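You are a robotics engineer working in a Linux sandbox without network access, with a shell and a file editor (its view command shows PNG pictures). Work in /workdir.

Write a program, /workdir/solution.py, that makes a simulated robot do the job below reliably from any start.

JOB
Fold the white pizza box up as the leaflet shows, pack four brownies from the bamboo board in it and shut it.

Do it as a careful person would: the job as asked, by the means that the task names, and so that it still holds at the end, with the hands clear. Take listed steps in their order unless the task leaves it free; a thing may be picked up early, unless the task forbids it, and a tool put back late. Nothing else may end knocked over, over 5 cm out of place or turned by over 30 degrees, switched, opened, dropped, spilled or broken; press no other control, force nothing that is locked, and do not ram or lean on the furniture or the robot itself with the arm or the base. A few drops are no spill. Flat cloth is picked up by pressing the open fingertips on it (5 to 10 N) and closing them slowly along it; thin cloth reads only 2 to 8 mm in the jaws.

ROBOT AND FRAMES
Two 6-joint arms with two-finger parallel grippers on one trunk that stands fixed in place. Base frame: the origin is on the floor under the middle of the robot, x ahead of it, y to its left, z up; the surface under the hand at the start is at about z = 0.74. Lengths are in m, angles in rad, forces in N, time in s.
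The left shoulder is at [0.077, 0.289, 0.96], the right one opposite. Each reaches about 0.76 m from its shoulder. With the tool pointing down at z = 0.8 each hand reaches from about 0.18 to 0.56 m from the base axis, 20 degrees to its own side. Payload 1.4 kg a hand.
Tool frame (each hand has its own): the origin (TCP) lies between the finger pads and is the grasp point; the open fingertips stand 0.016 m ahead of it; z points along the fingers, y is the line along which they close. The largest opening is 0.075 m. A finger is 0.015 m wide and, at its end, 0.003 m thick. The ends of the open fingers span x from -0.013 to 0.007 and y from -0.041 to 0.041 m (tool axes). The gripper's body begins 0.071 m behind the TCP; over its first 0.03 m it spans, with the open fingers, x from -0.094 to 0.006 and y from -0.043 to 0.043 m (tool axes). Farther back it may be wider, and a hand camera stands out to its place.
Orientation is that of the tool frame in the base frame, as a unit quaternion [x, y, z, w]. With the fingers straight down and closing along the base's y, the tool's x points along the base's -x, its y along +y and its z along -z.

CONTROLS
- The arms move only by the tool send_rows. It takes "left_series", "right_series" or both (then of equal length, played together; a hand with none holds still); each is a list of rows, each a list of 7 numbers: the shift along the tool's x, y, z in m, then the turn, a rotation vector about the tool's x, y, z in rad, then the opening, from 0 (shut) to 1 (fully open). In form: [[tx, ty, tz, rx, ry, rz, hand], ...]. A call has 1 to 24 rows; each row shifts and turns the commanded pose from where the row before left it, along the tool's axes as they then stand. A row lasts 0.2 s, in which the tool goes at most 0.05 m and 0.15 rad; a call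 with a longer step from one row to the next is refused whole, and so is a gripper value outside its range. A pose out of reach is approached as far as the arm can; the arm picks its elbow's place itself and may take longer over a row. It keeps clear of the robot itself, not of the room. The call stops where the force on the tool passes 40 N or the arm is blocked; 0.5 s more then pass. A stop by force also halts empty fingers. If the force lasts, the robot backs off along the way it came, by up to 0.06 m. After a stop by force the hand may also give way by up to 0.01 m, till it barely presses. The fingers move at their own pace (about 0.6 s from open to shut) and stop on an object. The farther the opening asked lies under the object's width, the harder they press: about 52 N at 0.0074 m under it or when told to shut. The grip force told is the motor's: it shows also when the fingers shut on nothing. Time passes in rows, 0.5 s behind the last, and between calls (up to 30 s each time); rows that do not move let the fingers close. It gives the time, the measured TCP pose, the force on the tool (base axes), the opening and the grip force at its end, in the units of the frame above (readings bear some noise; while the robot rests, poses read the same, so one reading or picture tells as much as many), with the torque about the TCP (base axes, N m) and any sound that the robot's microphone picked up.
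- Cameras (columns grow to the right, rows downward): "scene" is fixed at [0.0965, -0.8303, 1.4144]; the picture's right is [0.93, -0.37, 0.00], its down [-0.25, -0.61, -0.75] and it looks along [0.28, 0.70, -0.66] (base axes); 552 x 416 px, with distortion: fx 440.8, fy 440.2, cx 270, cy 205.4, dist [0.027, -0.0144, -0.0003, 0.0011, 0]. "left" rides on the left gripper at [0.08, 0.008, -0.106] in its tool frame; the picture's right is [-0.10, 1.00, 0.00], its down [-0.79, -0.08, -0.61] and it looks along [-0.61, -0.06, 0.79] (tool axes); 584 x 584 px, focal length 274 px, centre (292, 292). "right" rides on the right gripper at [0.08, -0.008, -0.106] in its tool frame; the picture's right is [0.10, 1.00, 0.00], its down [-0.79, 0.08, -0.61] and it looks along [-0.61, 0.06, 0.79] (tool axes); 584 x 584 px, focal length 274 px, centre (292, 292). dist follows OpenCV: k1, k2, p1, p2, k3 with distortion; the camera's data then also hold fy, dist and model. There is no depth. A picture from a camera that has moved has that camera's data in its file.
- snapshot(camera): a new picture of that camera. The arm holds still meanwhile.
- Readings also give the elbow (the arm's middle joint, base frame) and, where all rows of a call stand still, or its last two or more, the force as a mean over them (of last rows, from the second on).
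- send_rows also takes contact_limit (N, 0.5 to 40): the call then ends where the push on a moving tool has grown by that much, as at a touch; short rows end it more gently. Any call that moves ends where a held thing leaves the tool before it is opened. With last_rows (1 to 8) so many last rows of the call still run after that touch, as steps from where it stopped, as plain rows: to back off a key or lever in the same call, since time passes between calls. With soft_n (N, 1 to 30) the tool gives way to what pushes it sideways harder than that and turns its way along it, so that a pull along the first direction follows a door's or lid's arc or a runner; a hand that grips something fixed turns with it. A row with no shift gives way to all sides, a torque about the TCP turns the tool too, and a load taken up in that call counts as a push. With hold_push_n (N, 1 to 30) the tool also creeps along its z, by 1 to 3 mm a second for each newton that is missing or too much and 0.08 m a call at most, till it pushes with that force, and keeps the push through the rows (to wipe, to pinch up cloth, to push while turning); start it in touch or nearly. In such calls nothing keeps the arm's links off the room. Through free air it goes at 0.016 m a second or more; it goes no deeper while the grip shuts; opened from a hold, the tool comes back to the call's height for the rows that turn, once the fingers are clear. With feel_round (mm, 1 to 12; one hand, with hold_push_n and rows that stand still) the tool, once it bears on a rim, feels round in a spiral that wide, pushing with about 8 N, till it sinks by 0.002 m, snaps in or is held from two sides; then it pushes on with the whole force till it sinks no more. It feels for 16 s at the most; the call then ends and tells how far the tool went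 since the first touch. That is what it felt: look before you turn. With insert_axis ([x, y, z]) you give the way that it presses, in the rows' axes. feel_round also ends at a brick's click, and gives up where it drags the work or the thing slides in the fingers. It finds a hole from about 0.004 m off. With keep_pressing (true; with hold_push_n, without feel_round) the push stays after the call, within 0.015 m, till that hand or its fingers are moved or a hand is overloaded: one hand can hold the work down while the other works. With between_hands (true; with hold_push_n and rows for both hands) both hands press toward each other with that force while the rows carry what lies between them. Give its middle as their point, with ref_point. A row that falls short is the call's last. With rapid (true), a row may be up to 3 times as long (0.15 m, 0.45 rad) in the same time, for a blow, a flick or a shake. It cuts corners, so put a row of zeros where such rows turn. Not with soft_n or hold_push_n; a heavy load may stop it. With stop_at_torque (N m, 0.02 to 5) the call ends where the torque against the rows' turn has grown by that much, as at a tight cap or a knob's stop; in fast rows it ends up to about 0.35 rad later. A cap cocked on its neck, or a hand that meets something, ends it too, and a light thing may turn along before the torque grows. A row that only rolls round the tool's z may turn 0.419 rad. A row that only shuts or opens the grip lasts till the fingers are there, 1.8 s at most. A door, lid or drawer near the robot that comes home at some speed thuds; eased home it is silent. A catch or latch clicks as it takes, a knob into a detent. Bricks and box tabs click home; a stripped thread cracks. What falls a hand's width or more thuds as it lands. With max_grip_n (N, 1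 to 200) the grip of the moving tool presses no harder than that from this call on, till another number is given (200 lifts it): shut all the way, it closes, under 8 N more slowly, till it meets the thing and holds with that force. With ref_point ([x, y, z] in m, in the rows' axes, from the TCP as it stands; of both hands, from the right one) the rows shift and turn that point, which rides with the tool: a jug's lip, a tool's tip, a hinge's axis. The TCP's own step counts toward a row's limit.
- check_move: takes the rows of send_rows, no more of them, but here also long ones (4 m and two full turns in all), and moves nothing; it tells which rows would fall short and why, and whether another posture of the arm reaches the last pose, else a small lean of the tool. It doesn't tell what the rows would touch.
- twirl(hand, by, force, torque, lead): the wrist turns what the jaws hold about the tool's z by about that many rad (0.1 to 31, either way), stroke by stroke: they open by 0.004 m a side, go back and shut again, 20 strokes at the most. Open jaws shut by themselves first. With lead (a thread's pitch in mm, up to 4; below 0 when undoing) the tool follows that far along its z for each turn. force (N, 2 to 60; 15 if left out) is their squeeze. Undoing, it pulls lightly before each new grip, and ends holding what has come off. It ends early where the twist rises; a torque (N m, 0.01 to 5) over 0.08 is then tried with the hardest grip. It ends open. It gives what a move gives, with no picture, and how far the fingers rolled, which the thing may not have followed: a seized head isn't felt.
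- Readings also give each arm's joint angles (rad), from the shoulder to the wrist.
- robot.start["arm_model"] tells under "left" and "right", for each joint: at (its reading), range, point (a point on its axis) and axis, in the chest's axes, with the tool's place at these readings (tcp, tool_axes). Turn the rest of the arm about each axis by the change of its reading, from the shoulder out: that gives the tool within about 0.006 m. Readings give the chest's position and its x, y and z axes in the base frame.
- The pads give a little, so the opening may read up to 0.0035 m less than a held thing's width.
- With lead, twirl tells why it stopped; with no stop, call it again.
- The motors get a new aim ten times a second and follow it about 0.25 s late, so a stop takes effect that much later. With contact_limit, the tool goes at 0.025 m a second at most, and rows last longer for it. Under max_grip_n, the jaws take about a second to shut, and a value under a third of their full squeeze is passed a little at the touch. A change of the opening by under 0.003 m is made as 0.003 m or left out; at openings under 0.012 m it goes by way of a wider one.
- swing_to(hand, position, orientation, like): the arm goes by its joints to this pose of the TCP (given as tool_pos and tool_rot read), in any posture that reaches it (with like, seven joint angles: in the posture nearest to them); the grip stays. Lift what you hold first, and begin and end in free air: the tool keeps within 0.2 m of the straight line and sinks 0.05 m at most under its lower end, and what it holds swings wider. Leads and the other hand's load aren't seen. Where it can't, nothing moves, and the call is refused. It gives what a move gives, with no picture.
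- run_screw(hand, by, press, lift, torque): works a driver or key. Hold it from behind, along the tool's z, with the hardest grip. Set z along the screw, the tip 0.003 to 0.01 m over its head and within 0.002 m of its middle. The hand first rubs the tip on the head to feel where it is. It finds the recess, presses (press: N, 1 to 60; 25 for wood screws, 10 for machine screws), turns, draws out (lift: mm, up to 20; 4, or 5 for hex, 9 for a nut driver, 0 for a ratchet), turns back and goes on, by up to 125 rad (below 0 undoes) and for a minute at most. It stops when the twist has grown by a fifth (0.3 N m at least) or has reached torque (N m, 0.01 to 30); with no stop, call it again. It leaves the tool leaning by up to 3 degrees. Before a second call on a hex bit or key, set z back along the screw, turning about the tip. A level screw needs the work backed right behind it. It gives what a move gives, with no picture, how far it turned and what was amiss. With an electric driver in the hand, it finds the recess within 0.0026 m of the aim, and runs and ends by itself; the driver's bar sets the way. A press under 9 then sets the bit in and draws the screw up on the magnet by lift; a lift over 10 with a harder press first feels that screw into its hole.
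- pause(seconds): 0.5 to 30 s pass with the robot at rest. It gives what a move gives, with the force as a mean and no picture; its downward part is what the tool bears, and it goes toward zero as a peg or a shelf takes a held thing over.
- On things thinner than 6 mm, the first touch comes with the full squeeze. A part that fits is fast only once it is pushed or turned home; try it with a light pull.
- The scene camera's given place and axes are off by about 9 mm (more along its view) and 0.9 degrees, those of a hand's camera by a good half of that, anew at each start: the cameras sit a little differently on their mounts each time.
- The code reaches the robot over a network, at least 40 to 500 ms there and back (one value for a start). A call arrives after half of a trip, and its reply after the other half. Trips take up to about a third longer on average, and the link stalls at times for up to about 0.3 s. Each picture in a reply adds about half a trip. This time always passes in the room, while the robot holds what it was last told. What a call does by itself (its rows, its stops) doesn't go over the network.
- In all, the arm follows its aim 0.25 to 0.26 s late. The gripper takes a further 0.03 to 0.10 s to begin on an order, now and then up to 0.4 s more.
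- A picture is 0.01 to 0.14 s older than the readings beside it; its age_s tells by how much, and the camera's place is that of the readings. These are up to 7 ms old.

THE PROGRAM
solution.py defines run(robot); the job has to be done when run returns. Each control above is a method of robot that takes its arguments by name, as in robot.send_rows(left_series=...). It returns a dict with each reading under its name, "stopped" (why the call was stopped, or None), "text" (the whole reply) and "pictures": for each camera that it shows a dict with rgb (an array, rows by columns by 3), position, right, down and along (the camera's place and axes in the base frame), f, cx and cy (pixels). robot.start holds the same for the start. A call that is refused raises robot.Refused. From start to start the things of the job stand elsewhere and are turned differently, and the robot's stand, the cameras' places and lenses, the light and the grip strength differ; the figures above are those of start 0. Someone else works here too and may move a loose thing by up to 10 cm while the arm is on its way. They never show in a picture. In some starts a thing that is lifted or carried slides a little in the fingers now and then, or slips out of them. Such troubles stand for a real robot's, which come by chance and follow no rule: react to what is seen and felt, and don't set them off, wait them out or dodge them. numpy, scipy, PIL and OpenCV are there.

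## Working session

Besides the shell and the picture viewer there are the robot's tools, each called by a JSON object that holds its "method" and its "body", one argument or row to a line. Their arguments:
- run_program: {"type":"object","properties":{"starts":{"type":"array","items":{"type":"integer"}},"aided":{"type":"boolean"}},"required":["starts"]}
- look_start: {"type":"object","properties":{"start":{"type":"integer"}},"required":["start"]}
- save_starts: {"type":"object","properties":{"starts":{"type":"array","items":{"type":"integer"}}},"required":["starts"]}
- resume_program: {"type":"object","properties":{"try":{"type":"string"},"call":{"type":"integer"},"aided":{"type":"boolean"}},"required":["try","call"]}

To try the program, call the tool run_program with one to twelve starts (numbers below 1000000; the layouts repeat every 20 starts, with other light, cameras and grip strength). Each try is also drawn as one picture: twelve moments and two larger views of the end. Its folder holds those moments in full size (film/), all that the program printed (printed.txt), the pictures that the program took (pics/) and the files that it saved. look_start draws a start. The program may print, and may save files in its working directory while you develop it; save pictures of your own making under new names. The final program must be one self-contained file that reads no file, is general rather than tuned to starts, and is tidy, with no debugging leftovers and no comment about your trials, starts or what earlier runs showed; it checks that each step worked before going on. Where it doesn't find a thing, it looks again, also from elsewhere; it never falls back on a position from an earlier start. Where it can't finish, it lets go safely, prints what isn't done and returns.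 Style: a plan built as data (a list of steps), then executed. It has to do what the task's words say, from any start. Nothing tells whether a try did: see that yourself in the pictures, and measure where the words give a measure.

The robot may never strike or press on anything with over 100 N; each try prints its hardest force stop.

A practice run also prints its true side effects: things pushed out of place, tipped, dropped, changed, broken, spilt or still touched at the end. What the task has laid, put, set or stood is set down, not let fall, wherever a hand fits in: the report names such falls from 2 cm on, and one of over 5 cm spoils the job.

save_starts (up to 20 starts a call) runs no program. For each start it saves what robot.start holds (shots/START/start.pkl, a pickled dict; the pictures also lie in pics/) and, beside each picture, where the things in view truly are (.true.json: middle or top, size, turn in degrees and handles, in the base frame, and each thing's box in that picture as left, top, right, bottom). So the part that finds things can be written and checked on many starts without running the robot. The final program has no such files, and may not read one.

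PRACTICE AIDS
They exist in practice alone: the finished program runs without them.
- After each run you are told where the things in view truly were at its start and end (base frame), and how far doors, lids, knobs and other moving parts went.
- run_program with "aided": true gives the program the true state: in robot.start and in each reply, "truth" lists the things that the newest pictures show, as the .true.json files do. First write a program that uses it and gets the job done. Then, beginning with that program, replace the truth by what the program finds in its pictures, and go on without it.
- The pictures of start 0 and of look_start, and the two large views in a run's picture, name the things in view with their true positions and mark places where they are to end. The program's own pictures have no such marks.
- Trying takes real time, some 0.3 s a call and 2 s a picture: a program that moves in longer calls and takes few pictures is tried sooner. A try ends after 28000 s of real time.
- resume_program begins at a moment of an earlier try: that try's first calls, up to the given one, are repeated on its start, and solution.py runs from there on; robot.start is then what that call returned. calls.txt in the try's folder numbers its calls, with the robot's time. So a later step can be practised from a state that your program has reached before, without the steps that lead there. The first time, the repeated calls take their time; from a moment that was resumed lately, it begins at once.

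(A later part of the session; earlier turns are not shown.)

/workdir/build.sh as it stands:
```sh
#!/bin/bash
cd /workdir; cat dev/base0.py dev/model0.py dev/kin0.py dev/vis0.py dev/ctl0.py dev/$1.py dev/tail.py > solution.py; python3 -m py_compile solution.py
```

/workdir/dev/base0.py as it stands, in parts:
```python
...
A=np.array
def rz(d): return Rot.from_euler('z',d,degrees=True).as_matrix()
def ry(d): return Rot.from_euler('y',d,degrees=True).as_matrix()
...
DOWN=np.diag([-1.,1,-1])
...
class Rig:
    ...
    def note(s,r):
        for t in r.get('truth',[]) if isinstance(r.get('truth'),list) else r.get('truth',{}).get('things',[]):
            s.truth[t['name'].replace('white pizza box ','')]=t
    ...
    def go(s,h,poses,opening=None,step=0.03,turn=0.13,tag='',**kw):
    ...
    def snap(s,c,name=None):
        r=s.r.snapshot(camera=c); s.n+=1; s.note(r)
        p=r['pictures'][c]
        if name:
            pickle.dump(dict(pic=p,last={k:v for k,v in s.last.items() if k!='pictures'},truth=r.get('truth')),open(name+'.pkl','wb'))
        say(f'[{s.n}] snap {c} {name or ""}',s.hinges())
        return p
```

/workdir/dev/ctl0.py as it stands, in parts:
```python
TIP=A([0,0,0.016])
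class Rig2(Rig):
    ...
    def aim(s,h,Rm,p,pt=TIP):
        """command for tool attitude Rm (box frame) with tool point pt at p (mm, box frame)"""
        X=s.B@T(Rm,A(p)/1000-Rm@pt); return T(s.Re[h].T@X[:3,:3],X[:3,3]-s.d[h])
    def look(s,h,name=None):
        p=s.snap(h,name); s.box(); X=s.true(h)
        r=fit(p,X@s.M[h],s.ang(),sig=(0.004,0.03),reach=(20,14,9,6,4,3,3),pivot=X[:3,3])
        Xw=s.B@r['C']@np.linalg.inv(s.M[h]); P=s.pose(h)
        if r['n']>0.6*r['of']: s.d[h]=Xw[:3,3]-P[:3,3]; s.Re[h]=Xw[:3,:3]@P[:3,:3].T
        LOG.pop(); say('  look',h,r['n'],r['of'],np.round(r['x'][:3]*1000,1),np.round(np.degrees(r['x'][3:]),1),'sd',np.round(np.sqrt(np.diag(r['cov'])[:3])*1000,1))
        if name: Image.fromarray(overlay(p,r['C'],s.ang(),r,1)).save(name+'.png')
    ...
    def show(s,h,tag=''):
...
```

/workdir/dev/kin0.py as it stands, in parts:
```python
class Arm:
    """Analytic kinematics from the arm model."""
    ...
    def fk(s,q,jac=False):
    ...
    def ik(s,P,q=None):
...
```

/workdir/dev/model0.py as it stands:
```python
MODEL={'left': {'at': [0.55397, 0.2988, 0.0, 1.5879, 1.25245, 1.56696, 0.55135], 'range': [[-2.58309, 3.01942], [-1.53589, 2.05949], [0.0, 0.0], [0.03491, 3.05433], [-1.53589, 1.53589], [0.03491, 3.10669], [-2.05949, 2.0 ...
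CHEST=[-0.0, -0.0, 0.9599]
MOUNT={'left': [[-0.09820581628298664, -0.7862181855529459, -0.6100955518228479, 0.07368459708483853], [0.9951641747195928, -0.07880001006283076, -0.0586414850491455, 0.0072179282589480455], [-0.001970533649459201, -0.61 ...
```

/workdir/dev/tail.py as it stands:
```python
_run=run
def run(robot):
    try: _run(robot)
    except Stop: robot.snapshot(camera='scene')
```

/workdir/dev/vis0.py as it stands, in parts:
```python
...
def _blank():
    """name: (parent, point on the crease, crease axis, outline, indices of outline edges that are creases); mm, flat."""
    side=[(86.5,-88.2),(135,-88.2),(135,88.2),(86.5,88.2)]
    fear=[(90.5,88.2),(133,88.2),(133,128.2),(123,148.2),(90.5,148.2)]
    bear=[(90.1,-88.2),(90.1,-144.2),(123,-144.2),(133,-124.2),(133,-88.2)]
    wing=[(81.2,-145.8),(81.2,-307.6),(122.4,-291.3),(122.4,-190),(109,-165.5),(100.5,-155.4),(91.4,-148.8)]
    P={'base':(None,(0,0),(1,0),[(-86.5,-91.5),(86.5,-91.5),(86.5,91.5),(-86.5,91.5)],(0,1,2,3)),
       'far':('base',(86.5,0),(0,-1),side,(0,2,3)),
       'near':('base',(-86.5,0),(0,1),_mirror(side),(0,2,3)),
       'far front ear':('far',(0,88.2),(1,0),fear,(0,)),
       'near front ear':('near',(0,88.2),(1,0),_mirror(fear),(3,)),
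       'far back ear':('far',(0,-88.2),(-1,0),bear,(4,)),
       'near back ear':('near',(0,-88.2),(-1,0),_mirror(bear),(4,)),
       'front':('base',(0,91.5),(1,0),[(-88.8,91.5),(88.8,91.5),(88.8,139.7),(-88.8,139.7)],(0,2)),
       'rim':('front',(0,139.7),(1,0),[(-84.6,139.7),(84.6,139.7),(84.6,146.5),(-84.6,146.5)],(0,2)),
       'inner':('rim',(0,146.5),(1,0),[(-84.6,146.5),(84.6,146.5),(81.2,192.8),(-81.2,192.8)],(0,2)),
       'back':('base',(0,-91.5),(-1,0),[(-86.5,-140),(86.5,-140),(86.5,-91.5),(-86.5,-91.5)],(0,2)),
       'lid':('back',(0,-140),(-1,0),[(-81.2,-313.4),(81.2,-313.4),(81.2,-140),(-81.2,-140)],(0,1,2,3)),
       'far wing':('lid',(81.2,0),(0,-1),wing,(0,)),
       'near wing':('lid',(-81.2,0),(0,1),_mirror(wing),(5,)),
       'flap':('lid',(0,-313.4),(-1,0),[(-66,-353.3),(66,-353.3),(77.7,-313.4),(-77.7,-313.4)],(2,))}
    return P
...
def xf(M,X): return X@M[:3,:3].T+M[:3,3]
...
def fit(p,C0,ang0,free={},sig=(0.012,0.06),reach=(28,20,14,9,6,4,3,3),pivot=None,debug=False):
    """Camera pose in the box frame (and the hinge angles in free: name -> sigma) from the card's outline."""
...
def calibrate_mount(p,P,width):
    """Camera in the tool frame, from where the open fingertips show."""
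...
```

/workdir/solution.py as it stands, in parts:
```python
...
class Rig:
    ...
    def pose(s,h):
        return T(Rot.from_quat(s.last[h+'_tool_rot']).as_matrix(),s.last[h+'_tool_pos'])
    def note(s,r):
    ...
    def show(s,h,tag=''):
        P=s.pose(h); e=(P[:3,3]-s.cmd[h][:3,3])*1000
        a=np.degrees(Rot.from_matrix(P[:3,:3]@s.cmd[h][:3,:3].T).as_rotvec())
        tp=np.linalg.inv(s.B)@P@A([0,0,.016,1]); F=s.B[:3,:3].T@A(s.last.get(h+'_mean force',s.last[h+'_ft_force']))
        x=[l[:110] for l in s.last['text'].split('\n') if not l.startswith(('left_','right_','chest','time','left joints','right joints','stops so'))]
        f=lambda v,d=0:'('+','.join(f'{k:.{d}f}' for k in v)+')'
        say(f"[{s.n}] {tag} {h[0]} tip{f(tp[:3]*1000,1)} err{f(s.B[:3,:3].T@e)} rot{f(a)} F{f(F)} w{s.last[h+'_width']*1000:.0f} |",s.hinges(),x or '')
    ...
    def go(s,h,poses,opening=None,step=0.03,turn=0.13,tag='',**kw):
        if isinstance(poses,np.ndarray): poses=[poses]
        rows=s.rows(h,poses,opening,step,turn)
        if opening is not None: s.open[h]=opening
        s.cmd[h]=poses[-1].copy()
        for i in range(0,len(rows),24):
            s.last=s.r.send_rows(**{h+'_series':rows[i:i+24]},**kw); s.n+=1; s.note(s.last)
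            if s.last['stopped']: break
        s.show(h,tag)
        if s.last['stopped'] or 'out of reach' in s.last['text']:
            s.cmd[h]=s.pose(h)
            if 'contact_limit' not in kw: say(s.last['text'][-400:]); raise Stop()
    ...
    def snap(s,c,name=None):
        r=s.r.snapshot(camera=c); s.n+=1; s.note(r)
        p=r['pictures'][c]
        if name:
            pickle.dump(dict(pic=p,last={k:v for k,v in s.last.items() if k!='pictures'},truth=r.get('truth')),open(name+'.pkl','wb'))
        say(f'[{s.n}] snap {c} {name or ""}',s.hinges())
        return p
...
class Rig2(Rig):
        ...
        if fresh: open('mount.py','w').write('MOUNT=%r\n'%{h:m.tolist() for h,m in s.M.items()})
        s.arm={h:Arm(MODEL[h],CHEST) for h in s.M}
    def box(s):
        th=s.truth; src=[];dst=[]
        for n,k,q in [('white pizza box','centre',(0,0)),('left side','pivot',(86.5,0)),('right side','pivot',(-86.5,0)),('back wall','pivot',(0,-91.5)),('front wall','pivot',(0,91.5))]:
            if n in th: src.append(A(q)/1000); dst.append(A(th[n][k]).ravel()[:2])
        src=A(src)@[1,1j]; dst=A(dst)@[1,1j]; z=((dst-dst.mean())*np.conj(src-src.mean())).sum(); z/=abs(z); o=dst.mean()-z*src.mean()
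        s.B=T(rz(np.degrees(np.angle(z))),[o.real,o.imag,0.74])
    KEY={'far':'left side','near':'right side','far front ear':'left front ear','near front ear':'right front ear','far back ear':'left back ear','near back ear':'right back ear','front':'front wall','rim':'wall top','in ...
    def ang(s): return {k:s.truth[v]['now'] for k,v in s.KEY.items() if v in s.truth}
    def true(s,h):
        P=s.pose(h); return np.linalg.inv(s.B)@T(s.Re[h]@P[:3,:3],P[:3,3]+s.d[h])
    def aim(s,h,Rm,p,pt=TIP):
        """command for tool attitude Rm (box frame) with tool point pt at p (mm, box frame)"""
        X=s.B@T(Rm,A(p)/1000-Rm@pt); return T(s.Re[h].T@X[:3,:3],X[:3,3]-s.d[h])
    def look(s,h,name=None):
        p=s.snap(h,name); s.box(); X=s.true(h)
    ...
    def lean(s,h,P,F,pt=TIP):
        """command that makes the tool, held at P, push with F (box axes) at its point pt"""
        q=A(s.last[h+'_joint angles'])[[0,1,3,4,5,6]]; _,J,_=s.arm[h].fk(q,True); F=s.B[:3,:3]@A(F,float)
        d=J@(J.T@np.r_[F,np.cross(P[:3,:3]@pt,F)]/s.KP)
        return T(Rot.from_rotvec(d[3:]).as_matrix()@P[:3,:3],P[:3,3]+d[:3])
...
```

```bash
cd /workdir; ./lg
```

```text
  look right 202 218 [1.9 2.9 0.7] [-0.  -1.7  2.5] sd [0.3 0.9 1.5]
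[5] snap scene  rs=50 box[428, -208, 741] 172.0 0
[8]  r (-98.3,-7.7,2.5) e(-5,-1,3) F(-2,2,11) w38.5 g0 T(0.0,-0.2,0.0) | rs=50 box[429, -210, 741] 172.0 0 
[9]  r (-92.6,-7.8,6.0) e(-7,-1,3) F(-2,-1,8) w21.1 g2 T(0.1,-0.2,0.1) | rs=74 box[432, -211, 741] 172.0 0 
[10]  r (-85.6,-7.1,6.1) e(-1,-0,0) F(2,2,-1) w4.4 g3 T(-0.1,-0.1,0.0) | rs=93 box[431, -211, 742] 172.0 0 
[11]  r (-83.9,-6.5,7.5) e(0,1,0) F(-1,0,1) w2.3 g32 T(-0.0,-0.1,-0.0) | rs=96 box[432, -210, 743] 172.0 1 
[11]  r (-83.7,-6.4,7.4) e(0,1,0) F(-1,-0,0) w2.3 g33 T(-0.0,-0.1,-0.0) | rs=96 box[433, -210, 743] 172.0 1 
[12]  r (-83.7,-5.8,8.7) e(1,1,-0) F(2,1,-1) w2.3 g32 T(0.0,-0.1,-0.0) | rs=88 box[432, -210, 744] 172.0 1 
[13]  r (-108.0,-6.3,9.2) e(-0,1,0) F(2,0,-0) w55.1 g0 T(0.0,0.0,-0.0) | rs=55 box[438, -212, 742] 171.0 0 
[16]  r (-93.2,-7.5,1.8) e(-0,-0,2) F(-2,1,9) w29.4 g0 T(0.0,-0.1,0.1) | rs=53 box[436, -213, 741] 172.0 0 
[17]  r (-84.5,-7.2,4.7) e(0,-0,2) F(2,2,5) w2.3 g48 T(0.0,-0.1,0.0) | rs=96 box[431, -211, 741] 172.0 0 
[18]  r (-84.8,-7.2,5.4) e(0,-0,-1) F(-1,-0,0) w2.3 g33 T(0.0,-0.1,0.0) | rs=96 box[431, -211, 742] 172.0 0 
[19]  r (-83.6,-7.3,6.0) e(0,-0,-1) F(-1,-1,-0) w2.3 g32 T(-0.0,-0.1,0.0) | rs=96 box[432, -211, 742] 172.0 0 
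[20]  r (-79.9,-8.5,10.7) e(2,-1,3) F(-4,-1,7) w2.9 g32 T(0.1,-1.2,0.1) | rs=108 ls=1 box[436, -214, 743] 172.0 1 
[21]  r (-83.2,-6.6,8.3) e(2,0,-0) F(1,0,0) w2.3 g29 T(-0.0,-0.1,-0.0) | rs=87 ls=1 box[432, -212, 744] 172.0 1 
[22]  r (-109.3,-8.0,7.6) e(-1,-1,-1) F(1,0,-0) w55.1 g0 T(-0.0,0.0,0.0) | rs=60 ls=1 box[434, -212, 742] 172.0 0 
[25]  r (-98.5,-8.0,2.3) e(-5,-1,3) F(-2,4,14) w35.4 g0 T(0.1,-0.3,0.0) | rs=59 ls=1 box[433, -212, 741] 172.0 0 
[26]  r (-88.2,-7.4,5.4) e(-3,-0,2) F(-0,4,6) w11.4 g2 T(0.0,-0.1,0.1) | rs=85 ls=1 box[431, -212, 741] 172.0 0 
[27]  r (-85.0,-6.5,6.1) e(-0,0,0) F(1,1,-1) w2.1 g52 T(-0.0,-0.1,0.0) | rs=97 ls=1 box[431, -211, 742] 172.0 0 
[28]  r (-84.2,-7.0,5.8) e(-0,0,-1) F(-0,1,0) w2.3 g32 T(-0.0,-0.1,0.0) | rs=97 ls=1 
[29]  r (-79.8,-8.0,9.9) e(2,-1,3) F(-1,0,6) w2.9 g32 T(0.0,-0.9,0.1) | rs=109 ls=1 box[436, -214, 742] 172.0 1 
[30]  r (-80.3,-7.8,19.0) e(0,-0,11) F(-5,4,16) w9.9 g36 T(0.3,-2.6,0.3) | rs=116 bw=0 ls=2 box[436, -214, 744] 172.0 2 
[31] snap scene  rs=116 bw=0 ls=2 box[436, -214, 744] 172.0 2
[32] snap right b rs=116 ls=2 box[436, -214, 744] 172.0 2
[33]  r (-83.0,-7.4,7.9) e(2,-0,-1) F(0,1,-0) w2.3 g27 T(-0.1,-0.0,0.1) | rs=88 ls=1 box[432, -214, 743] 172.0 1 
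[34]  r (-107.9,-7.0,7.3) e(0,0,-1) F(0,-1,-0) w54.9 g0 T(-0.0,0.0,-0.0) | rs=65 ls=1 box[430, -213, 742] 172.0 0 
[35]  r (-109.5,-6.2,82.5) e(-2,1,-0) F(0,0,-2) w54.9 g0 T(0.0,-0.0,0.0) | rs=65 ls=1 
[36] snap scene  rs=65 ls=1 box[430, -213, 742] 172.0 0
```

```bash
cd /workdir; tail -2 runs/019_start0/calls.txt | cut -c1-150
cat > dev/e16.py <<'E'
def run(robot):
    g=Rig2(robot); h='right'; L=48.5; sg=-1; key='right side'; v=-10
    Rt=lambda t: ry(-sg*t)@rz(90)@DOWN
    ys=-np.sign((Rt(0)@[0,1,0])[0])*sg
    inner=lambda w: A([0.003,ys*w/2000,0.016])
    at=lambda t,w,dz=0,d=6: g.aim(h,Rt(t),[sg*(86.5-d),v,2.8+dz],inner(w))
    g.quiet=True; g.go(h,at(0,55,50),opening=55/75,max_grip_n=200); g.look(h,'a'); g.snap('scene')
    def wait(n):
        for i in range(n): g.last=robot.pause(seconds=30); g.note(g.last)
        g.quiet=False; g.show(h,f'wait{n}'); g.quiet=True
    wait(2)
    for top,n,cyc in ((14,0,0),(14,6,0),(14,0,8)):
        g.pt=TIP
        g.go(h,at(-8,55,5),opening=55/75); g.go(h,at(-1,55,-3))
        g.go(h,[at(-1,w,-3) for w in (45,35,25)],opening=0,max_grip_n=12)
        g.go(h,[at(3,15,-2),at(8,3,0,3)])
        g.go(h,at(8,3,3,3),max_grip_n=30)
        for i in range(cyc):
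            g.go(h,at(top,3,4,4)); g.go(h,at(-20,3,8,-2))
        g.go(h,at(top,3,4,4),turn=0.08); wait(n)
        g.go(h,at(0,3,6,3),turn=0.08)
        for w in (10,16,22,28,34,40,55): g.go(h,at(0,w,6),opening=w/75)
        wait(0); wait(1)
    g.go(h,at(0,55,80)); g.snap('scene')
E
./build.sh e16
```

```text
134 219.2 s send_rows
135 219.2 s snapshot
```

{"method": "resume_program", "body": {
  "try": "019_start0",
  "call": 135,
  "aided": true
}}

```text
start 0: the program ran to its end; ended at 640 s after 78 calls; force stops 0; side effects: none; picture: runs/020_start0/film.png
truly, at the start (base frame, m): white pizza box middle [0.397, -0.187, 0.741], turned 178.0 degrees; brownie middle [0.341, 0.063, 0.762], turned -86.0 degrees; white pizza box inside top [0.397, -0.188, 0.743], turned 178.0 degrees; brownie middle [0.426, 0.071, 0.762], turned -81.0 degrees; brownie middle [0.417, 0.157, 0.762], turned -88.0 degrees; brownie middle [0.333, 0.148, 0.762], turned -79.0 degrees; bamboo board middle [0.38, 0.11, 0.746], turned -83.0 degrees; white pizza box right side middle [0.286, -0.182, 0.741], turned to 0.0 degrees (shut 90.0, open 0.0); white pizza box front wall middle [0.402, -0.071, 0.741], turned to -0.0 degrees (shut 90.0, open 0.0); white pizza box right front ear middle [0.291, -0.065, 0.741], turned to -0.0 degrees (shut 90.0, open 0.0); white pizza box back wall middle [0.392, -0.302, 0.741], turned to -0.0 degrees (shut 90.0, open 0.0); white pizza box wall top middle [0.403, -0.044, 0.741], turned to -0.0 degrees (shut 90.0, open 0.0); white pizza box right back ear middle [0.282, -0.297, 0.741], turned to 0.0 degrees (shut 90.0, open 0.0); white pizza box left side middle [0.507, -0.191, 0.741], turned to 0.0 degrees (shut 90.0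, open 0.0); white pizza box inner wall middle [0.404, -0.017, 0.741], turned to 0.0 degrees (shut 90.0, open 0.0); white pizza box left front ear middle [0.512, -0.074, 0.741], turned to -0.0 degrees (shut 90.0, open 0.0)
truly, at the end (base frame, m): white pizza box middle [0.437, -0.216, 0.742], turned 172.0 degrees; brownie middle [0.341, 0.063, 0.762], turned -86.0 degrees; white pizza box inside top [0.437, -0.217, 0.743], turned 172.0 degrees; brownie middle [0.426, 0.071, 0.762], turned -81.0 degrees; brownie middle [0.417, 0.157, 0.762], turned -88.0 degrees; brownie middle [0.333, 0.148, 0.762], turned -79.0 degrees; white pizza box right side middle [0.341, -0.201, 0.763], turned to 64.0 degrees (shut 90.0, open 0.0); white pizza box right back ear middle [0.325, -0.315, 0.763], turned to 0.0 degrees (shut 90.0, open 0.0); white pizza box right front ear middle [0.358, -0.085, 0.763], turned to -0.0 degrees (shut 90.0, open 0.0); white pizza box back wall middle [0.42, -0.33, 0.741], turned to -0.0 degrees (shut 90.0, open 0.0); white pizza box front wall middle [0.454, -0.101, 0.742], turned to 0.0 degrees (shut 90.0, open 0.0); white pizza box wall top middle [0.458, -0.074, 0.742], turned to -0.0 degrees (shut 90.0, open 0.0); bamboo board middle [0.38, 0.11, 0.746], turned -83.0 degrees; white pizza box inner wall middle [0.462, -0.047, 0.742], turned to -0.0 degrees (shut 90.0, open 0.0); white pizza box right lid wing middle [0.304, -0.428, 0.742], turned to 0.2 degrees (shut 90.0, open 0.0); white pizza box left side middle [0.547, -0.232, 0.742], turned to 0.8 degrees (shut 90.0, open 0.0)
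truly, parts that move: white pizza box right side turns from 90 (shut) to 0 (open) degrees: 0 at the start, 0 to 115.9 on the way, 64 at the end; white pizza box front wall turns from 90 (shut) to 0 (open) degrees: -0 at the start, -0 to 0.4 on the way, 0 at the end; white pizza box right front ear turns from 90 (shut) to 0 (open) degrees: -0 at the start, -0 to -0 on the way, -0 at the end; white pizza box back wall turns from 90 (shut) to 0 (open) degrees: -0 at the start, -0.8 to 0.5 on the way, -0 at the end; white pizza box wall top turns from 90 (shut) to 0 (open) degrees: -0 at the start, -0 to -0 on the way, -0 at the end; white pizza box right back ear turns from 90 (shut) to 0 (open) degrees: 0 at the start, 0 to 0 on the way, 0 at the end; white pizza box left side turns from 90 (shut) to 0 (open) degrees: 0 at the start, 0 to 1.9 on the way, 0.8 at the end; white pizza box inner wall turns from 90 (shut) to 0 (open) degrees: 0 at the start, 0 to 0 on the way, -0 at the end
```

```bash
cd /workdir; ./lg
```

```text
  look right 195 222 [1.9 3.  1.1] [-0.1 -1.6  2.4] sd [0.2 1.  1.9]
[5] snap scene  rs=65 ls=1 box[430, -213, 742] 172.0 0
[5] wait2 r (-105.7,-4.2,55.2) e(-0,-0,1) F(-0,-0,0) w54.9 g0 T(0.0,0.0,-0.0) | rs=65 ls=1 box[430, -213, 742] 172.0 0 
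[11] wait0 r (-83.6,-7.6,8.2) e(0,-1,1) F(-2,-1,1) w2.3 g33 T(-0.0,-0.1,-0.0) | rs=101 ls=1 box[434, -215, 742] 172.0 1 
[19] wait0 r (-108.2,-7.5,8.2) e(-0,-0,-1) F(2,-0,0) w55.1 g0 T(-0.0,0.0,0.0) | rs=63 ls=1 box[438, -215, 741] 172.0 0 
[19] wait1 r (-108.6,-7.5,8.2) e(-1,-1,-1) F(1,0,-0) w55.1 g0 T(-0.0,0.0,0.0) | rs=63 ls=1 box[437, -215, 742] 172.0 0 
[25] wait6 r (-83.4,-7.6,7.3) e(0,-1,0) F(-0,0,0) w2.3 g32 T(-0.1,-0.1,-0.0) | rs=102 ls=1 box[434, -217, 742] 172.0 0 
[33] wait0 r (-108.5,-7.7,7.7) e(-0,-1,-1) F(1,1,0) w55.4 g0 T(0.0,0.0,0.0) | rs=64 ls=1 box[437, -216, 742] 172.0 0 
[33] wait1 r (-108.5,-7.7,7.9) e(-0,-1,-1) F(1,0,-0) w55.4 g0 T(-0.0,0.1,-0.0) | rs=64 ls=1 
[55] wait0 r (-84.6,-6.9,8.1) e(-1,0,1) F(-1,-1,1) w2.3 g31 T(0.1,-0.1,-0.1) | rs=102 ls=1 box[432, -215, 742] 172.0 0 
[63] wait0 r (-108.3,-6.5,8.2) e(-0,1,-1) F(2,1,0) w55.4 g0 T(-0.0,0.0,-0.0) | rs=64 ls=1 box[438, -216, 741] 172.0 0 
[63] wait1 r (-108.6,-6.5,8.3) e(-1,1,-1) F(1,0,-0) w55.4 g0 T(-0.0,0.0,0.0) | rs=64 ls=1 box[437, -216, 742] 172.0 0 
[65] snap scene  rs=64 ls=1 box[437, -216, 742] 172.0 0
```

```bash
cd /workdir; mkdir -p w; cp dev/model0.py w/model.py; cp dev/kin0.py w/kin.py; cp dev/vis0.py w/vis.py
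cat > w/base.py <<'E'
import numpy as np, pickle, cv2
from scipy.spatial.transform import Rotation as Rot
from PIL import Image
np.set_printoptions(precision=3, suppress=True, linewidth=200)
A=np.array
def rx(d): return cv2.Rodrigues(A([np.radians(d),0,0.]))[0]
def ry(d): return cv2.Rodrigues(A([0.,np.radians(d),0]))[0]
def rz(d): return cv2.Rodrigues(A([0.,0,np.radians(d)]))[0]
def sin(d): return np.sin(np.radians(d))
def cos(d): return np.cos(np.radians(d))
DOWN=np.diag([-1.,1,-1])
def T(Rm,p):
    M=np.eye(4); M[:3,:3]=Rm; M[:3,3]=p; return M
def unit(v):
    v=A(v,float); return v/np.linalg.norm(v)
def att(face,az=0,tilt=0):
    """Fingers down, the hand's back toward `face`, then the tips swung toward `az` by `tilt`."""
    return rz(az)@ry(-tilt)@rz(face-az)@DOWN
LOG=[]
def say(*a):
    LOG.append(' '.join(str(x) for x in a)); open('log.txt','w').write('\n'.join(LOG)+'\n')
def fmt(v,d=0): return '('+','.join(f'{k:.{d}f}' for k in v)+')'
class Stop(Exception): pass
TIP=A([3.,0,16])
def pad(side,w,z=16): return A([3.,side*w/2,z])
E
cat > w/ctl.py <<'E'
KEY={'far':'left side','near':'right side','far front ear':'left front ear','near front ear':'right front ear','far back ear':'left back ear','near back ear':'right back ear','front':'front wall','rim':'wall top','inner':'inner wall','back':'back wall','lid':'lid','far wing':'left lid wing','near wing':'right lid wing','flap':'lid flap'}
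SHORT=dict(zip(KEY,'F N Ff Nf Fb Nb fr rim in bk lid Fw Nw flap'.split()))
KP=A([250,250,150,20,14,12.])
class Hand:
    def __init__(s,g,name,M):
        s.g=g; s.name=name; s.arm=Arm(MODEL[name],CHEST); s.M=M; s.d=np.zeros(3); s.Re=np.eye(3)
        s.cmd=s.pose(); s.opening=s.width if s.width>1 else 0; s.pt=TIP
    def read(s,k): return s.g.last[s.name+'_'+k]
    def pose(s): return T(Rot.from_quat(s.read('tool_rot')).as_matrix(),s.read('tool_pos'))
    @property
    def width(s): return s.read('width')*1000
    @property
    def q(s): return A(s.read('joint angles'))[[0,1,3,4,5,6]]
    def force(s): return s.g.B[:3,:3].T@A(s.g.last.get(s.name+'_mean force',s.read('ft_force')))
    def torque(s): return s.g.B[:3,:3].T@A(s.read('torque'))
    def true(s):
        P=s.pose(); return np.linalg.inv(s.g.B)@T(s.Re@P[:3,:3],P[:3,3]+s.d)
    def where(s,pt=TIP): return xf(s.true(),A(pt)/1000)*1000
    def at(s,Rm,p,pt=TIP,push=None):
        X=s.g.B@T(Rm,(A(p)-Rm@pt)/1000); P=T(s.Re.T@X[:3,:3],X[:3,3]-s.d); s.pt=pt
        if push is None: return P
        q,_=s.arm.ik(P,s.q); _,J,_=s.arm.fk(q,True); F=s.g.B[:3,:3]@A(push,float)
        d=J@(J.T@np.r_[F,np.cross(P[:3,:3]@pt/1000,F)]/KP)
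        return T(cv2.Rodrigues(d[3:])[0]@P[:3,:3],P[:3,3]+d[:3])
    def rows(s,poses,opening=None,step=30,turn=7.5):
        out=[]; cur=s.cmd; ops=np.broadcast_to(s.opening if opening is None else opening,len(poses))
        for P,o in zip(poses,ops):
            d=P[:3,3]-cur[:3,3]; rv=Rot.from_matrix(cur[:3,:3].T@P[:3,:3]).as_rotvec()
            n=max(1,int(np.ceil(max(np.linalg.norm(d)*1000/step,np.degrees(np.linalg.norm(rv))/turn)-1e-6)))
            Rc=cur[:3,:3]
            for i in range(n):
                out.append([*map(float,Rc.T@d/n),*map(float,rv/n),float(np.clip(o/75,0,1))]); Rc=Rc@Rot.from_rotvec(rv/n).as_matrix()
            cur=P
        s.cmd=cur.copy(); s.opening=float(ops[-1])
        return out
    def go(s,poses,opening=None,step=30,turn=7.5,tag=None,**kw):
        if isinstance(poses,np.ndarray): poses=[poses]
        s.g.send({s:s.rows(poses,opening,step,turn)},tag,**kw)
    def grip(s,opening,force=200,tag=None,n=1): s.go([s.cmd]*n,opening,tag=tag,max_grip_n=force)
    def shift(s,d,**kw):
        P=s.cmd.copy(); P[:3,3]+=s.g.B[:3,:3]@A(d)/1000; s.go(P,**kw)
    def back(s,mm,**kw): s.go(s.cmd@T(np.eye(3),[0,0,-mm/1000]),**kw)
    def path(s,P):
        """Poses along the straight line in joint space to P."""
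        q0=s.arm.ik(s.cmd,s.q)[0]; q1,m=s.arm.ik(P)
        if m<0: say('unreachable',s.name,fmt(P[:3,3],3),fmt(np.degrees(q1)),m); raise Stop()
        out=[]; prev=s.cmd
        for t in np.linspace(0,1,101)[1:-1]:
            X=s.arm.fk(q0+t*(q1-q0))
            if np.linalg.norm(X[:3,3]-prev[:3,3])>0.035 or np.linalg.norm(cv2.Rodrigues(prev[:3,:3].T@X[:3,:3])[0])>0.11: out.append(X); prev=X
        return out+[P]
    def travel(s,*Ps,opening=None,**kw):
        rows=[]
        for P in Ps: rows+=s.rows(s.path(P),opening,49,8.5)
        s.g.send({s:rows},**kw)
    def sync(s):
        P=s.pose(); s.g.note(s.g.r.swing_to(hand=s.name,position=P[:3,3].tolist(),orientation=Rot.from_matrix(P[:3,:3]).as_quat().tolist())); s.cmd=P
    def look(s,name=None):
        g=s.g; p=g.snap(s.name,name); X=s.true()
        r=fit(p,X@s.M,g.ang,sig=(0.004,0.03),reach=(20,14,9,6,4,3,3),pivot=X[:3,3])
        if r is None: say('  look failed'); return
        Xw=g.B@r['C']@np.linalg.inv(s.M); P=s.pose()
        if r['n']>0.6*r['of']: s.d=Xw[:3,3]-P[:3,3]; s.Re=Xw[:3,:3]@P[:3,:3].T
        if g.verbose or r['n']<0.6*r['of']: say('  look',s.name,r['n'],r['of'],fmt(r['x'][:3]*1000,1),fmt(np.degrees(r['x'][3:]),1),'sd',fmt(np.sqrt(np.diag(r['cov'])[:3])*1000,1))
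    def show(s,tag=''):
        g=s.g; e=g.B[:3,:3].T@(s.pose()[:3,3]-s.cmd[:3,3])*1000
        say(f"[{g.n}] {tag} {s.name[0].upper()}{fmt(s.where(s.pt))} e{fmt(e)} F{fmt(s.force())} w{s.width:.0f} g{s.read('grip_force'):.0f} |",g.news())
class Rig:
    verbose=False
    def __init__(g,robot):
        g.r=robot; g.n=0; g.ang={}; g.shown={}; g.truth={}; g.brownies=[]; fresh=robot.start['time']<0.1
        g.note(robot.start if fresh else robot.pause(seconds=0.5)); g.snap('scene')
        g.L,g.R=[Hand(g,h,A(MOUNT[h])) for h in ('left','right')]
        for h in (g.L,g.R):
            if fresh: h.M=calibrate_mount(robot.start['pictures'][h.name],h.pose(),h.width/1000)[0]
            else: h.sync()
    def note(g,r,moved=True):
        if moved: g.last=r
        g.n+=1; th=r.get('truth') or []; g.truth={t['name'].replace('white pizza box ',''):t for t in th}
        g.ang.update({k:g.truth[v]['now'] for k,v in KEY.items() if v in g.truth})
        g.brownies=[t for t in th if t['name']=='brownie'] or g.brownies
    def box(g):
        th=g.truth; src=[];dst=[]
        for n,k,q in [('white pizza box','centre',(0,0)),('left side','pivot',(86.5,0)),('right side','pivot',(-86.5,0)),('back wall','pivot',(0,-91.5)),('front wall','pivot',(0,91.5))]:
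            if n in th: src.append(A(q)/1000); dst.append(A(th[n][k]).ravel()[:2])
        if len(src)<3: return
        src=A(src)@[1,1j]; dst=A(dst)@[1,1j]; z=((dst-dst.mean())*np.conj(src-src.mean())).sum(); z/=abs(z); o=dst.mean()-z*src.mean()
        g.B=T(rz(np.degrees(np.angle(z))),[o.real,o.imag,0.74])
    def news(g):
        b=g.truth.get('white pizza box'); now={SHORT[k]:f'{v:.0f}'.replace('-0','0') for k,v in g.ang.items()}
        if b: now['box']=f"{fmt(A(b['centre'])*1000-[0,0,740])}{(b['yaw']+360)%360-180:.0f}t{b['tilt']}"
        out=' '.join(f'{k}={v}' for k,v in now.items() if v!=g.shown.get(k,'0')); g.shown.update(now); return out
    def snap(g,c,name=None):
        r=g.r.snapshot(camera=c); g.note(r,False); g.box(); p=r['pictures'][c]
        if name: pickle.dump(dict(pic=p,last={k:v for k,v in g.last.items() if k!='pictures'},truth=r.get('truth'),B=g.B,ang=dict(g.ang)),open(name+'.pkl','wb'))
        return p
    def send(g,rows,tag=None,**kw):
        n=max(map(len,rows.values()))
        for h,r in rows.items(): r+=[[0.]*6+[r[-1][6]]]*(n-len(r))
        for i in range(0,n,24):
            g.note(g.r.send_rows(**{h.name+'_series':r[i:i+24] for h,r in rows.items()},**kw))
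            x=[l for l in g.last['text'].split('\n') if not l.startswith(('left_','right_','chest','time','left joints','right joints','stops so'))]
            if x: say('   !',' / '.join(x)[:330])
            if g.last['stopped'] or 'out of reach' in g.last['text']:
                for h in rows: h.show(tag); h.cmd=h.pose()
                raise Stop()
        if tag is not None:
            for h in rows: h.show(tag)
def run(robot):
    g=Rig(robot)
    try:
        for step in STEPS:
            say('==',step[0].__name__,*step[1:],f'@{g.n}'); step[0](g,*step[1:])
    except Stop: say('STOPPED')
    g.snap('scene','end'); say(f'[{g.n}] end',g.news())
E
cat > w/s1.py <<'E'
PARK={'left':T(att(-10),[0.30,0.17,0.95]),'right':T(att(10),[0.30,-0.36,0.97])}
def park(g,*names):
    for n in names: h=g.L if n=='L' else g.R; h.travel(PARK[h.name])
def raise_side(g,wall):
    h=g.R; sg=1 if wall=='far' else -1; L=48.5; v=-10
    def at(t,w,d,dz=0,F=0):
        Rt=att(90,0,sg*t); side=-np.sign(Rt[0,1])*sg
        return h.at(Rt,[sg*(86.5-d),v,2.8+dz],pad(side,w),[0,0,-F] if F else None)
    h.travel(at(0,65,12,75),opening=65,max_grip_n=200)
    for k in range(7):
        a=g.ang[wall]; flat=a<3; d=12 if a<25 else 7; w0=min(75,d+L*cos(a)+(4.5 if flat else 8)); t=-3.3 if flat else -1
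        h.go(at(t,w0,d,12+L*sin(a)*(k>0)),w0,max_grip_n=200); h.look(); g.snap('scene')
        h.go(at(t,w0,d,4)); h.go(at(t,w0,d,0),step=3)
        h.go(at(t,w0,d,0,10),step=4); dz=0
        s=np.linalg.norm(at(t,w0,d,0,20)[:3,3]-at(t,w0,d,0,10)[:3,3])
        dz=np.clip((h.force()[2]-13)*0.3,-2,3)
        for i in range(6):
            h.go(at(t,w0,d,dz,19),step=4)
            if not flat or 0.5+sg*h.torque()[1]/(w0/1000*h.force()[2])>0.55: break
            t+=0.7
        h.grip(0,11,tag=f'squeeze dz{dz:.1f} t{t:.1f}')
        if a>34:
            h.go([at(t,w,d,dz,15) for w in np.linspace(h.width,12,5)],max_grip_n=14,tag='close')
            h.go([at(4,8,d-3,dz,8),at(8,3,3,0)],max_grip_n=25,tag='roll')
            if h.width<8:
                h.go(at(19,3,4,4),tag='over'); h.go(at(0,3,3,5)); h.go(at(0,55,6,6),55,max_grip_n=200,tag='let go'); break
        else:
            s=L*sin(a); wf=lambda t: d*cos(t)+np.sqrt(L*L-(s+d*sin(t))**2)
            ts=np.linspace(t,36,19)[1:]
            h.go([at(x,wf(x),d,dz,19) for x in ts[:6]],max_grip_n=11,tag='roll')
            h.go([at(x,wf(x),d,dz,19) for x in ts[6:]],max_grip_n=9,tag='roll')
        w=h.width; t=36 if a<=34 else 8
        h.go([at(t,w,d,1),at(t,w+8,d,6)],[w,w+8],max_grip_n=200); h.go(at(0,65,d,45),65,tag='up')
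    h.go(at(0,55,6,75))
STEPS=[(raise_side,'near'),(raise_side,'far'),(park,'R')]
E
cat > b <<'E'
#!/bin/bash
# ./b "STEPS expr"
cd /workdir; cat w/base.py w/model.py w/kin.py w/vis.py w/ctl.py w/s*.py > solution.py; [ -n "$1" ] && echo "STEPS=[$1]" >> solution.py; python3 -m py_compile solution.py
E
chmod +x b; ./b
```

```text
(no output)
```

{"method": "run_program", "body": {
  "starts": [0],
  "aided": true
}}

```text
start 0: the program ran to its end; ended at 226 s after 144 calls; force stops 0; side effects: none; picture: runs/021_start0/film.png
truly, at the start (base frame, m): white pizza box middle [0.397, -0.187, 0.741], turned 178.0 degrees; brownie middle [0.341, 0.063, 0.762], turned -86.0 degrees; white pizza box inside top [0.397, -0.188, 0.743], turned 178.0 degrees; brownie middle [0.426, 0.071, 0.762], turned -81.0 degrees; brownie middle [0.417, 0.157, 0.762], turned -88.0 degrees; brownie middle [0.333, 0.148, 0.762], turned -79.0 degrees; bamboo board middle [0.38, 0.11, 0.746], turned -83.0 degrees; white pizza box right side middle [0.286, -0.182, 0.741], turned to 0.0 degrees (shut 90.0, open 0.0); white pizza box front wall middle [0.402, -0.071, 0.741], turned to -0.0 degrees (shut 90.0, open 0.0); white pizza box right front ear middle [0.291, -0.065, 0.741], turned to -0.0 degrees (shut 90.0, open 0.0); white pizza box back wall middle [0.392, -0.302, 0.741], turned to -0.0 degrees (shut 90.0, open 0.0); white pizza box wall top middle [0.403, -0.044, 0.741], turned to -0.0 degrees (shut 90.0, open 0.0); white pizza box right back ear middle [0.282, -0.297, 0.741], turned to 0.0 degrees (shut 90.0, open 0.0); white pizza box left side middle [0.507, -0.191, 0.741], turned to 0.0 degrees (shut 90.0, open 0.0); white pizza box inner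 wall middle [0.404, -0.017, 0.741], turned to 0.0 degrees (shut 90.0, open 0.0); white pizza box left front ear middle [0.512, -0.074, 0.741], turned to -0.0 degrees (shut 90.0, open 0.0)
truly, at the end (base frame, m): white pizza box middle [0.341, -0.198, 0.742], turned -177.0 degrees; brownie middle [0.341, 0.063, 0.762], turned -86.0 degrees; white pizza box inside top [0.341, -0.2, 0.743], turned -177.0 degrees; brownie middle [0.426, 0.071, 0.762], turned -81.0 degrees; brownie middle [0.417, 0.157, 0.762], turned -88.0 degrees; brownie middle [0.333, 0.148, 0.762], turned -79.0 degrees; bamboo board middle [0.38, 0.11, 0.746], turned -83.0 degrees; white pizza box right back ear middle [0.246, -0.318, 0.761], turned to 0.0 degrees (shut 90.0, open 0.0); white pizza box back wall middle [0.346, -0.314, 0.741], turned to -0.0 degrees (shut 90.0, open 0.0); white pizza box lid middle [0.351, -0.424, 0.741], turned to 0.0 degrees (shut 90.0, open 0.0); white pizza box right lid wing middle [0.251, -0.432, 0.742], turned to 0.3 degrees (shut 90.0, open 0.0); white pizza box inner wall middle [0.333, -0.028, 0.742], turned to -0.0 degrees (shut 90.0, open 0.0); white pizza box left back ear middle [0.448, -0.308, 0.76], turned to 0.1 degrees (shut 90.0, open 0.0); white pizza box right side middle [0.24, -0.202, 0.761], turned to 53.5 degrees (shut 90.0, open 0.0); white pizza box wall top middle [0.335, -0.055, 0.742], turned to -0.0 degrees (shut 90.0, open 0.0); white pizza box left lid wing middle [0.452, -0.423, 0.742], turned to 0.3 degrees (shut 90.0, open 0.0)
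truly, parts that move: white pizza box right side turns from 90 (shut) to 0 (open) degrees: 0 at the start, 0 to 103.5 on the way, 53.5 at the end; white pizza box front wall turns from 90 (shut) to 0 (open) degrees: -0 at the start, -0 to 0.2 on the way, 0.1 at the end; white pizza box right front ear turns from 90 (shut) to 0 (open) degrees: -0 at the start, -0 to -0 on the way, 0 at the end; white pizza box back wall turns from 90 (shut) to 0 (open) degrees: -0 at the start, -0.1 to 0.8 on the way, -0 at the end; white pizza box wall top turns from 90 (shut) to 0 (open) degrees: -0 at the start, -0 to -0 on the way, -0 at the end; white pizza box right back ear turns from 90 (shut) to 0 (open) degrees: 0 at the start, 0 to 0 on the way, 0 at the end; white pizza box left side turns from 90 (shut) to 0 (open) degrees: 0 at the start, 0 to 102.9 on the way, 51 at the end; white pizza box inner wall turns from 90 (shut) to 0 (open) degrees: 0 at the start, 0 to 0 on the way, -0 at the end
```

```bash
cd /workdir; ./lg
```

```text
== raise_side near @2
[13] squeeze dz1.9 t-1.9 R(-77,-10,1) e(15,-4,6) F(-1,1,24) w58 g9 | box=(395,-186,1)-2t0
[14] roll R(-78,-9,3) e(0,-5,9) F(-1,3,23) w57 g14 | N=16 box=(395,-187,1)-2t0
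[15] roll R(-76,-7,2) e(-21,-6,25) F(3,3,20) w39 g0 | N=14 box=(396,-187,1)-2t0
[17] up R(-75,-9,47) e(-1,1,-1) F(1,0,0) w65 g0 | box=(398,-189,2)-2t0
[25] squeeze dz-0.8 t-1.0 R(-75,-13,-0) e(16,-6,7) F(-2,1,26) w57 g8 | N=15 box=(398,-188,1)-2t0
[26] roll R(-78,-12,2) e(-2,-8,10) F(-1,3,27) w56 g9 | N=31
[27] roll R(-76,-11,5) e(-22,-9,30) F(5,5,30) w51 g5 | N=62 box=(398,-189,1)-2t0
[29] up R(-75,-10,48) e(-0,-0,0) F(1,1,-0) w66 g0 | N=28 box=(396,-190,2)-2t0
[37] squeeze dz0.7 t-1.0 R(-79,-11,2) e(16,-5,7) F(0,1,21) w48 g11 | box=(395,-190,1)-2t0
[38] roll R(-82,-11,3) e(-2,-7,10) F(-0,2,25) w46 g10 | N=44
[39] roll R(-83,-10,6) e(-24,-8,29) F(3,3,25) w38 g10 | N=68 box=(397,-190,1)-2t0
[41] up R(-79,-9,47) e(0,1,-0) F(2,-0,0) w65 g0 | N=33 box=(399,-192,2)-2t0
[49] squeeze dz-1.1 t-1.0 R(-80,-12,0) e(14,-7,8) F(-2,2,26) w44 g7 | N=34 box=(398,-191,1)-2t0
[50] roll R(-84,-12,2) e(-3,-9,10) F(0,4,29) w42 g6 | N=49
[51] roll R(-84,-10,5) e(-25,-8,31) F(5,3,27) w35 g12 | N=77 box=(399,-192,1)-2t0
[53] up R(-80,-9,48) e(-0,0,-0) F(2,0,-1) w65 g0 | N=38 box=(402,-193,2)-3t0
[61] squeeze dz0.5 t-1.0 R(-67,-10,2) e(26,-5,6) F(1,0,21) w5 g12 | N=84 box=(401,-192,1)-3t0
[62] close R(-82,-9,1) e(5,-3,6) F(0,2,17) w5 g11 | N=88
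[63] roll R(-82,-12,4) e(1,-2,1) F(-3,-1,2) w2 g26 | N=96 box=(407,-196,2)-3t0
[64] over R(-79,-12,9) e(3,-2,2) F(0,1,3) w3 g28 | F=1 N=104 box=(410,-197,3)-3t1
[66] let go R(-81,-11,9) e(-1,-1,1) F(1,1,-1) w55 g0 | N=54 box=(408,-195,2)-3t0
== raise_side far @67
[77] squeeze dz-0.3 t-2.6 R(71,-10,-1) e(-3,-6,17) F(-0,2,23) w61 g12 | box=(408,-195,1)-3t0
[78] roll R(71,-11,-3) e(13,-5,16) F(1,2,24) w60 g7 | F=18
[79] roll R(65,-9,-14) e(27,2,20) F(1,-0,11) w27 g0 | F=14 box=(404,-195,1)-3t0
[81] up R(74,-10,49) e(-1,0,1) F(-4,-1,-0) w65 g0 | box=(401,-196,2)-2t0
[89] squeeze dz0.7 t-1.0 R(69,-12,-0) e(-3,-7,16) F(0,2,24) w60 g15 | box=(401,-196,1)-2t0
[90] roll R(72,-11,-2) e(15,-4,16) F(-1,-0,23) w54 g12 | F=30 box=(400,-196,1)-2t0
[91] roll R(73,-8,-7) e(34,3,25) F(4,-1,11) w44 g10 | F=49 box=(393,-196,1)-2t0
[93] up R(74,-10,49) e(-0,-0,1) F(-4,-1,2) w64 g0 | F=20 box=(389,-196,1)-1t0
[101] squeeze dz-0.1 t-1.0 R(69,-11,0) e(-3,-7,16) F(-0,2,24) w58 g13 | 
[102] roll R(71,-12,-2) e(14,-5,16) F(-0,1,24) w56 g12 | F=38
[103] roll R(74,-8,-6) e(35,2,26) F(2,-1,15) w42 g6 | F=61 box=(382,-196,1)-1t0
[105] up R(74,-10,48) e(-1,0,0) F(-2,-1,-1) w65 g0 | F=29 box=(377,-196,2)-1t0
[113] squeeze dz0.6 t-1.0 R(74,-10,-0) e(-3,-6,15) F(1,2,24) w48 g14 | F=30 box=(377,-196,1)-1t0
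[114] roll R(78,-10,-3) e(17,-4,14) F(-1,1,23) w40 g11 | F=44 box=(375,-196,1)0t0
[115] roll R(79,-8,-5) e(35,2,26) F(-3,-2,21) w35 g17 | F=72
[117] up R(79,-10,48) e(-1,1,1) F(-2,0,0) w65 g0 | F=35 box=(369,-196,2)0t0
[125] squeeze dz0.3 t-1.0 R(73,-11,-0) e(-3,-6,14) F(1,2,24) w45 g11 | box=(369,-196,1)0t0
[126] close R(91,-9,0) e(18,-3,11) F(3,-1,19) w40 g7 | F=43 box=(367,-196,1)0t0
[127] roll R(92,-10,8) e(8,1,5) F(2,1,8) w20 g7 | F=73 box=(365,-196,1)0t0
[129] up R(78,-8,47) e(-2,2,-0) F(-3,-1,0) w65 g0 | F=37 box=(353,-197,2)1t0
[137] squeeze dz-0.1 t-1.0 R(57,-11,2) e(-18,-7,14) F(-1,2,25) w9 g13 | F=84 box=(353,-197,1)1t0
[138] close R(76,-11,0) e(4,-5,10) F(-1,1,20) w8 g10 | F=89
[139] roll R(81,-10,2) e(-2,-0,-0) F(3,1,-0) w2 g52 | F=97 box=(349,-198,2)1t0
[140] over R(80,-9,7) e(-2,1,1) F(3,0,4) w3 g29 | F=103 bk=1 box=(347,-198,5)2t2
[142] let go R(79,-9,9) e(-1,1,0) F(-2,-1,-0) w55 g0 | F=51 bk=0 box=(341,-198,2)3t0
== park R @143
[145] end 
```

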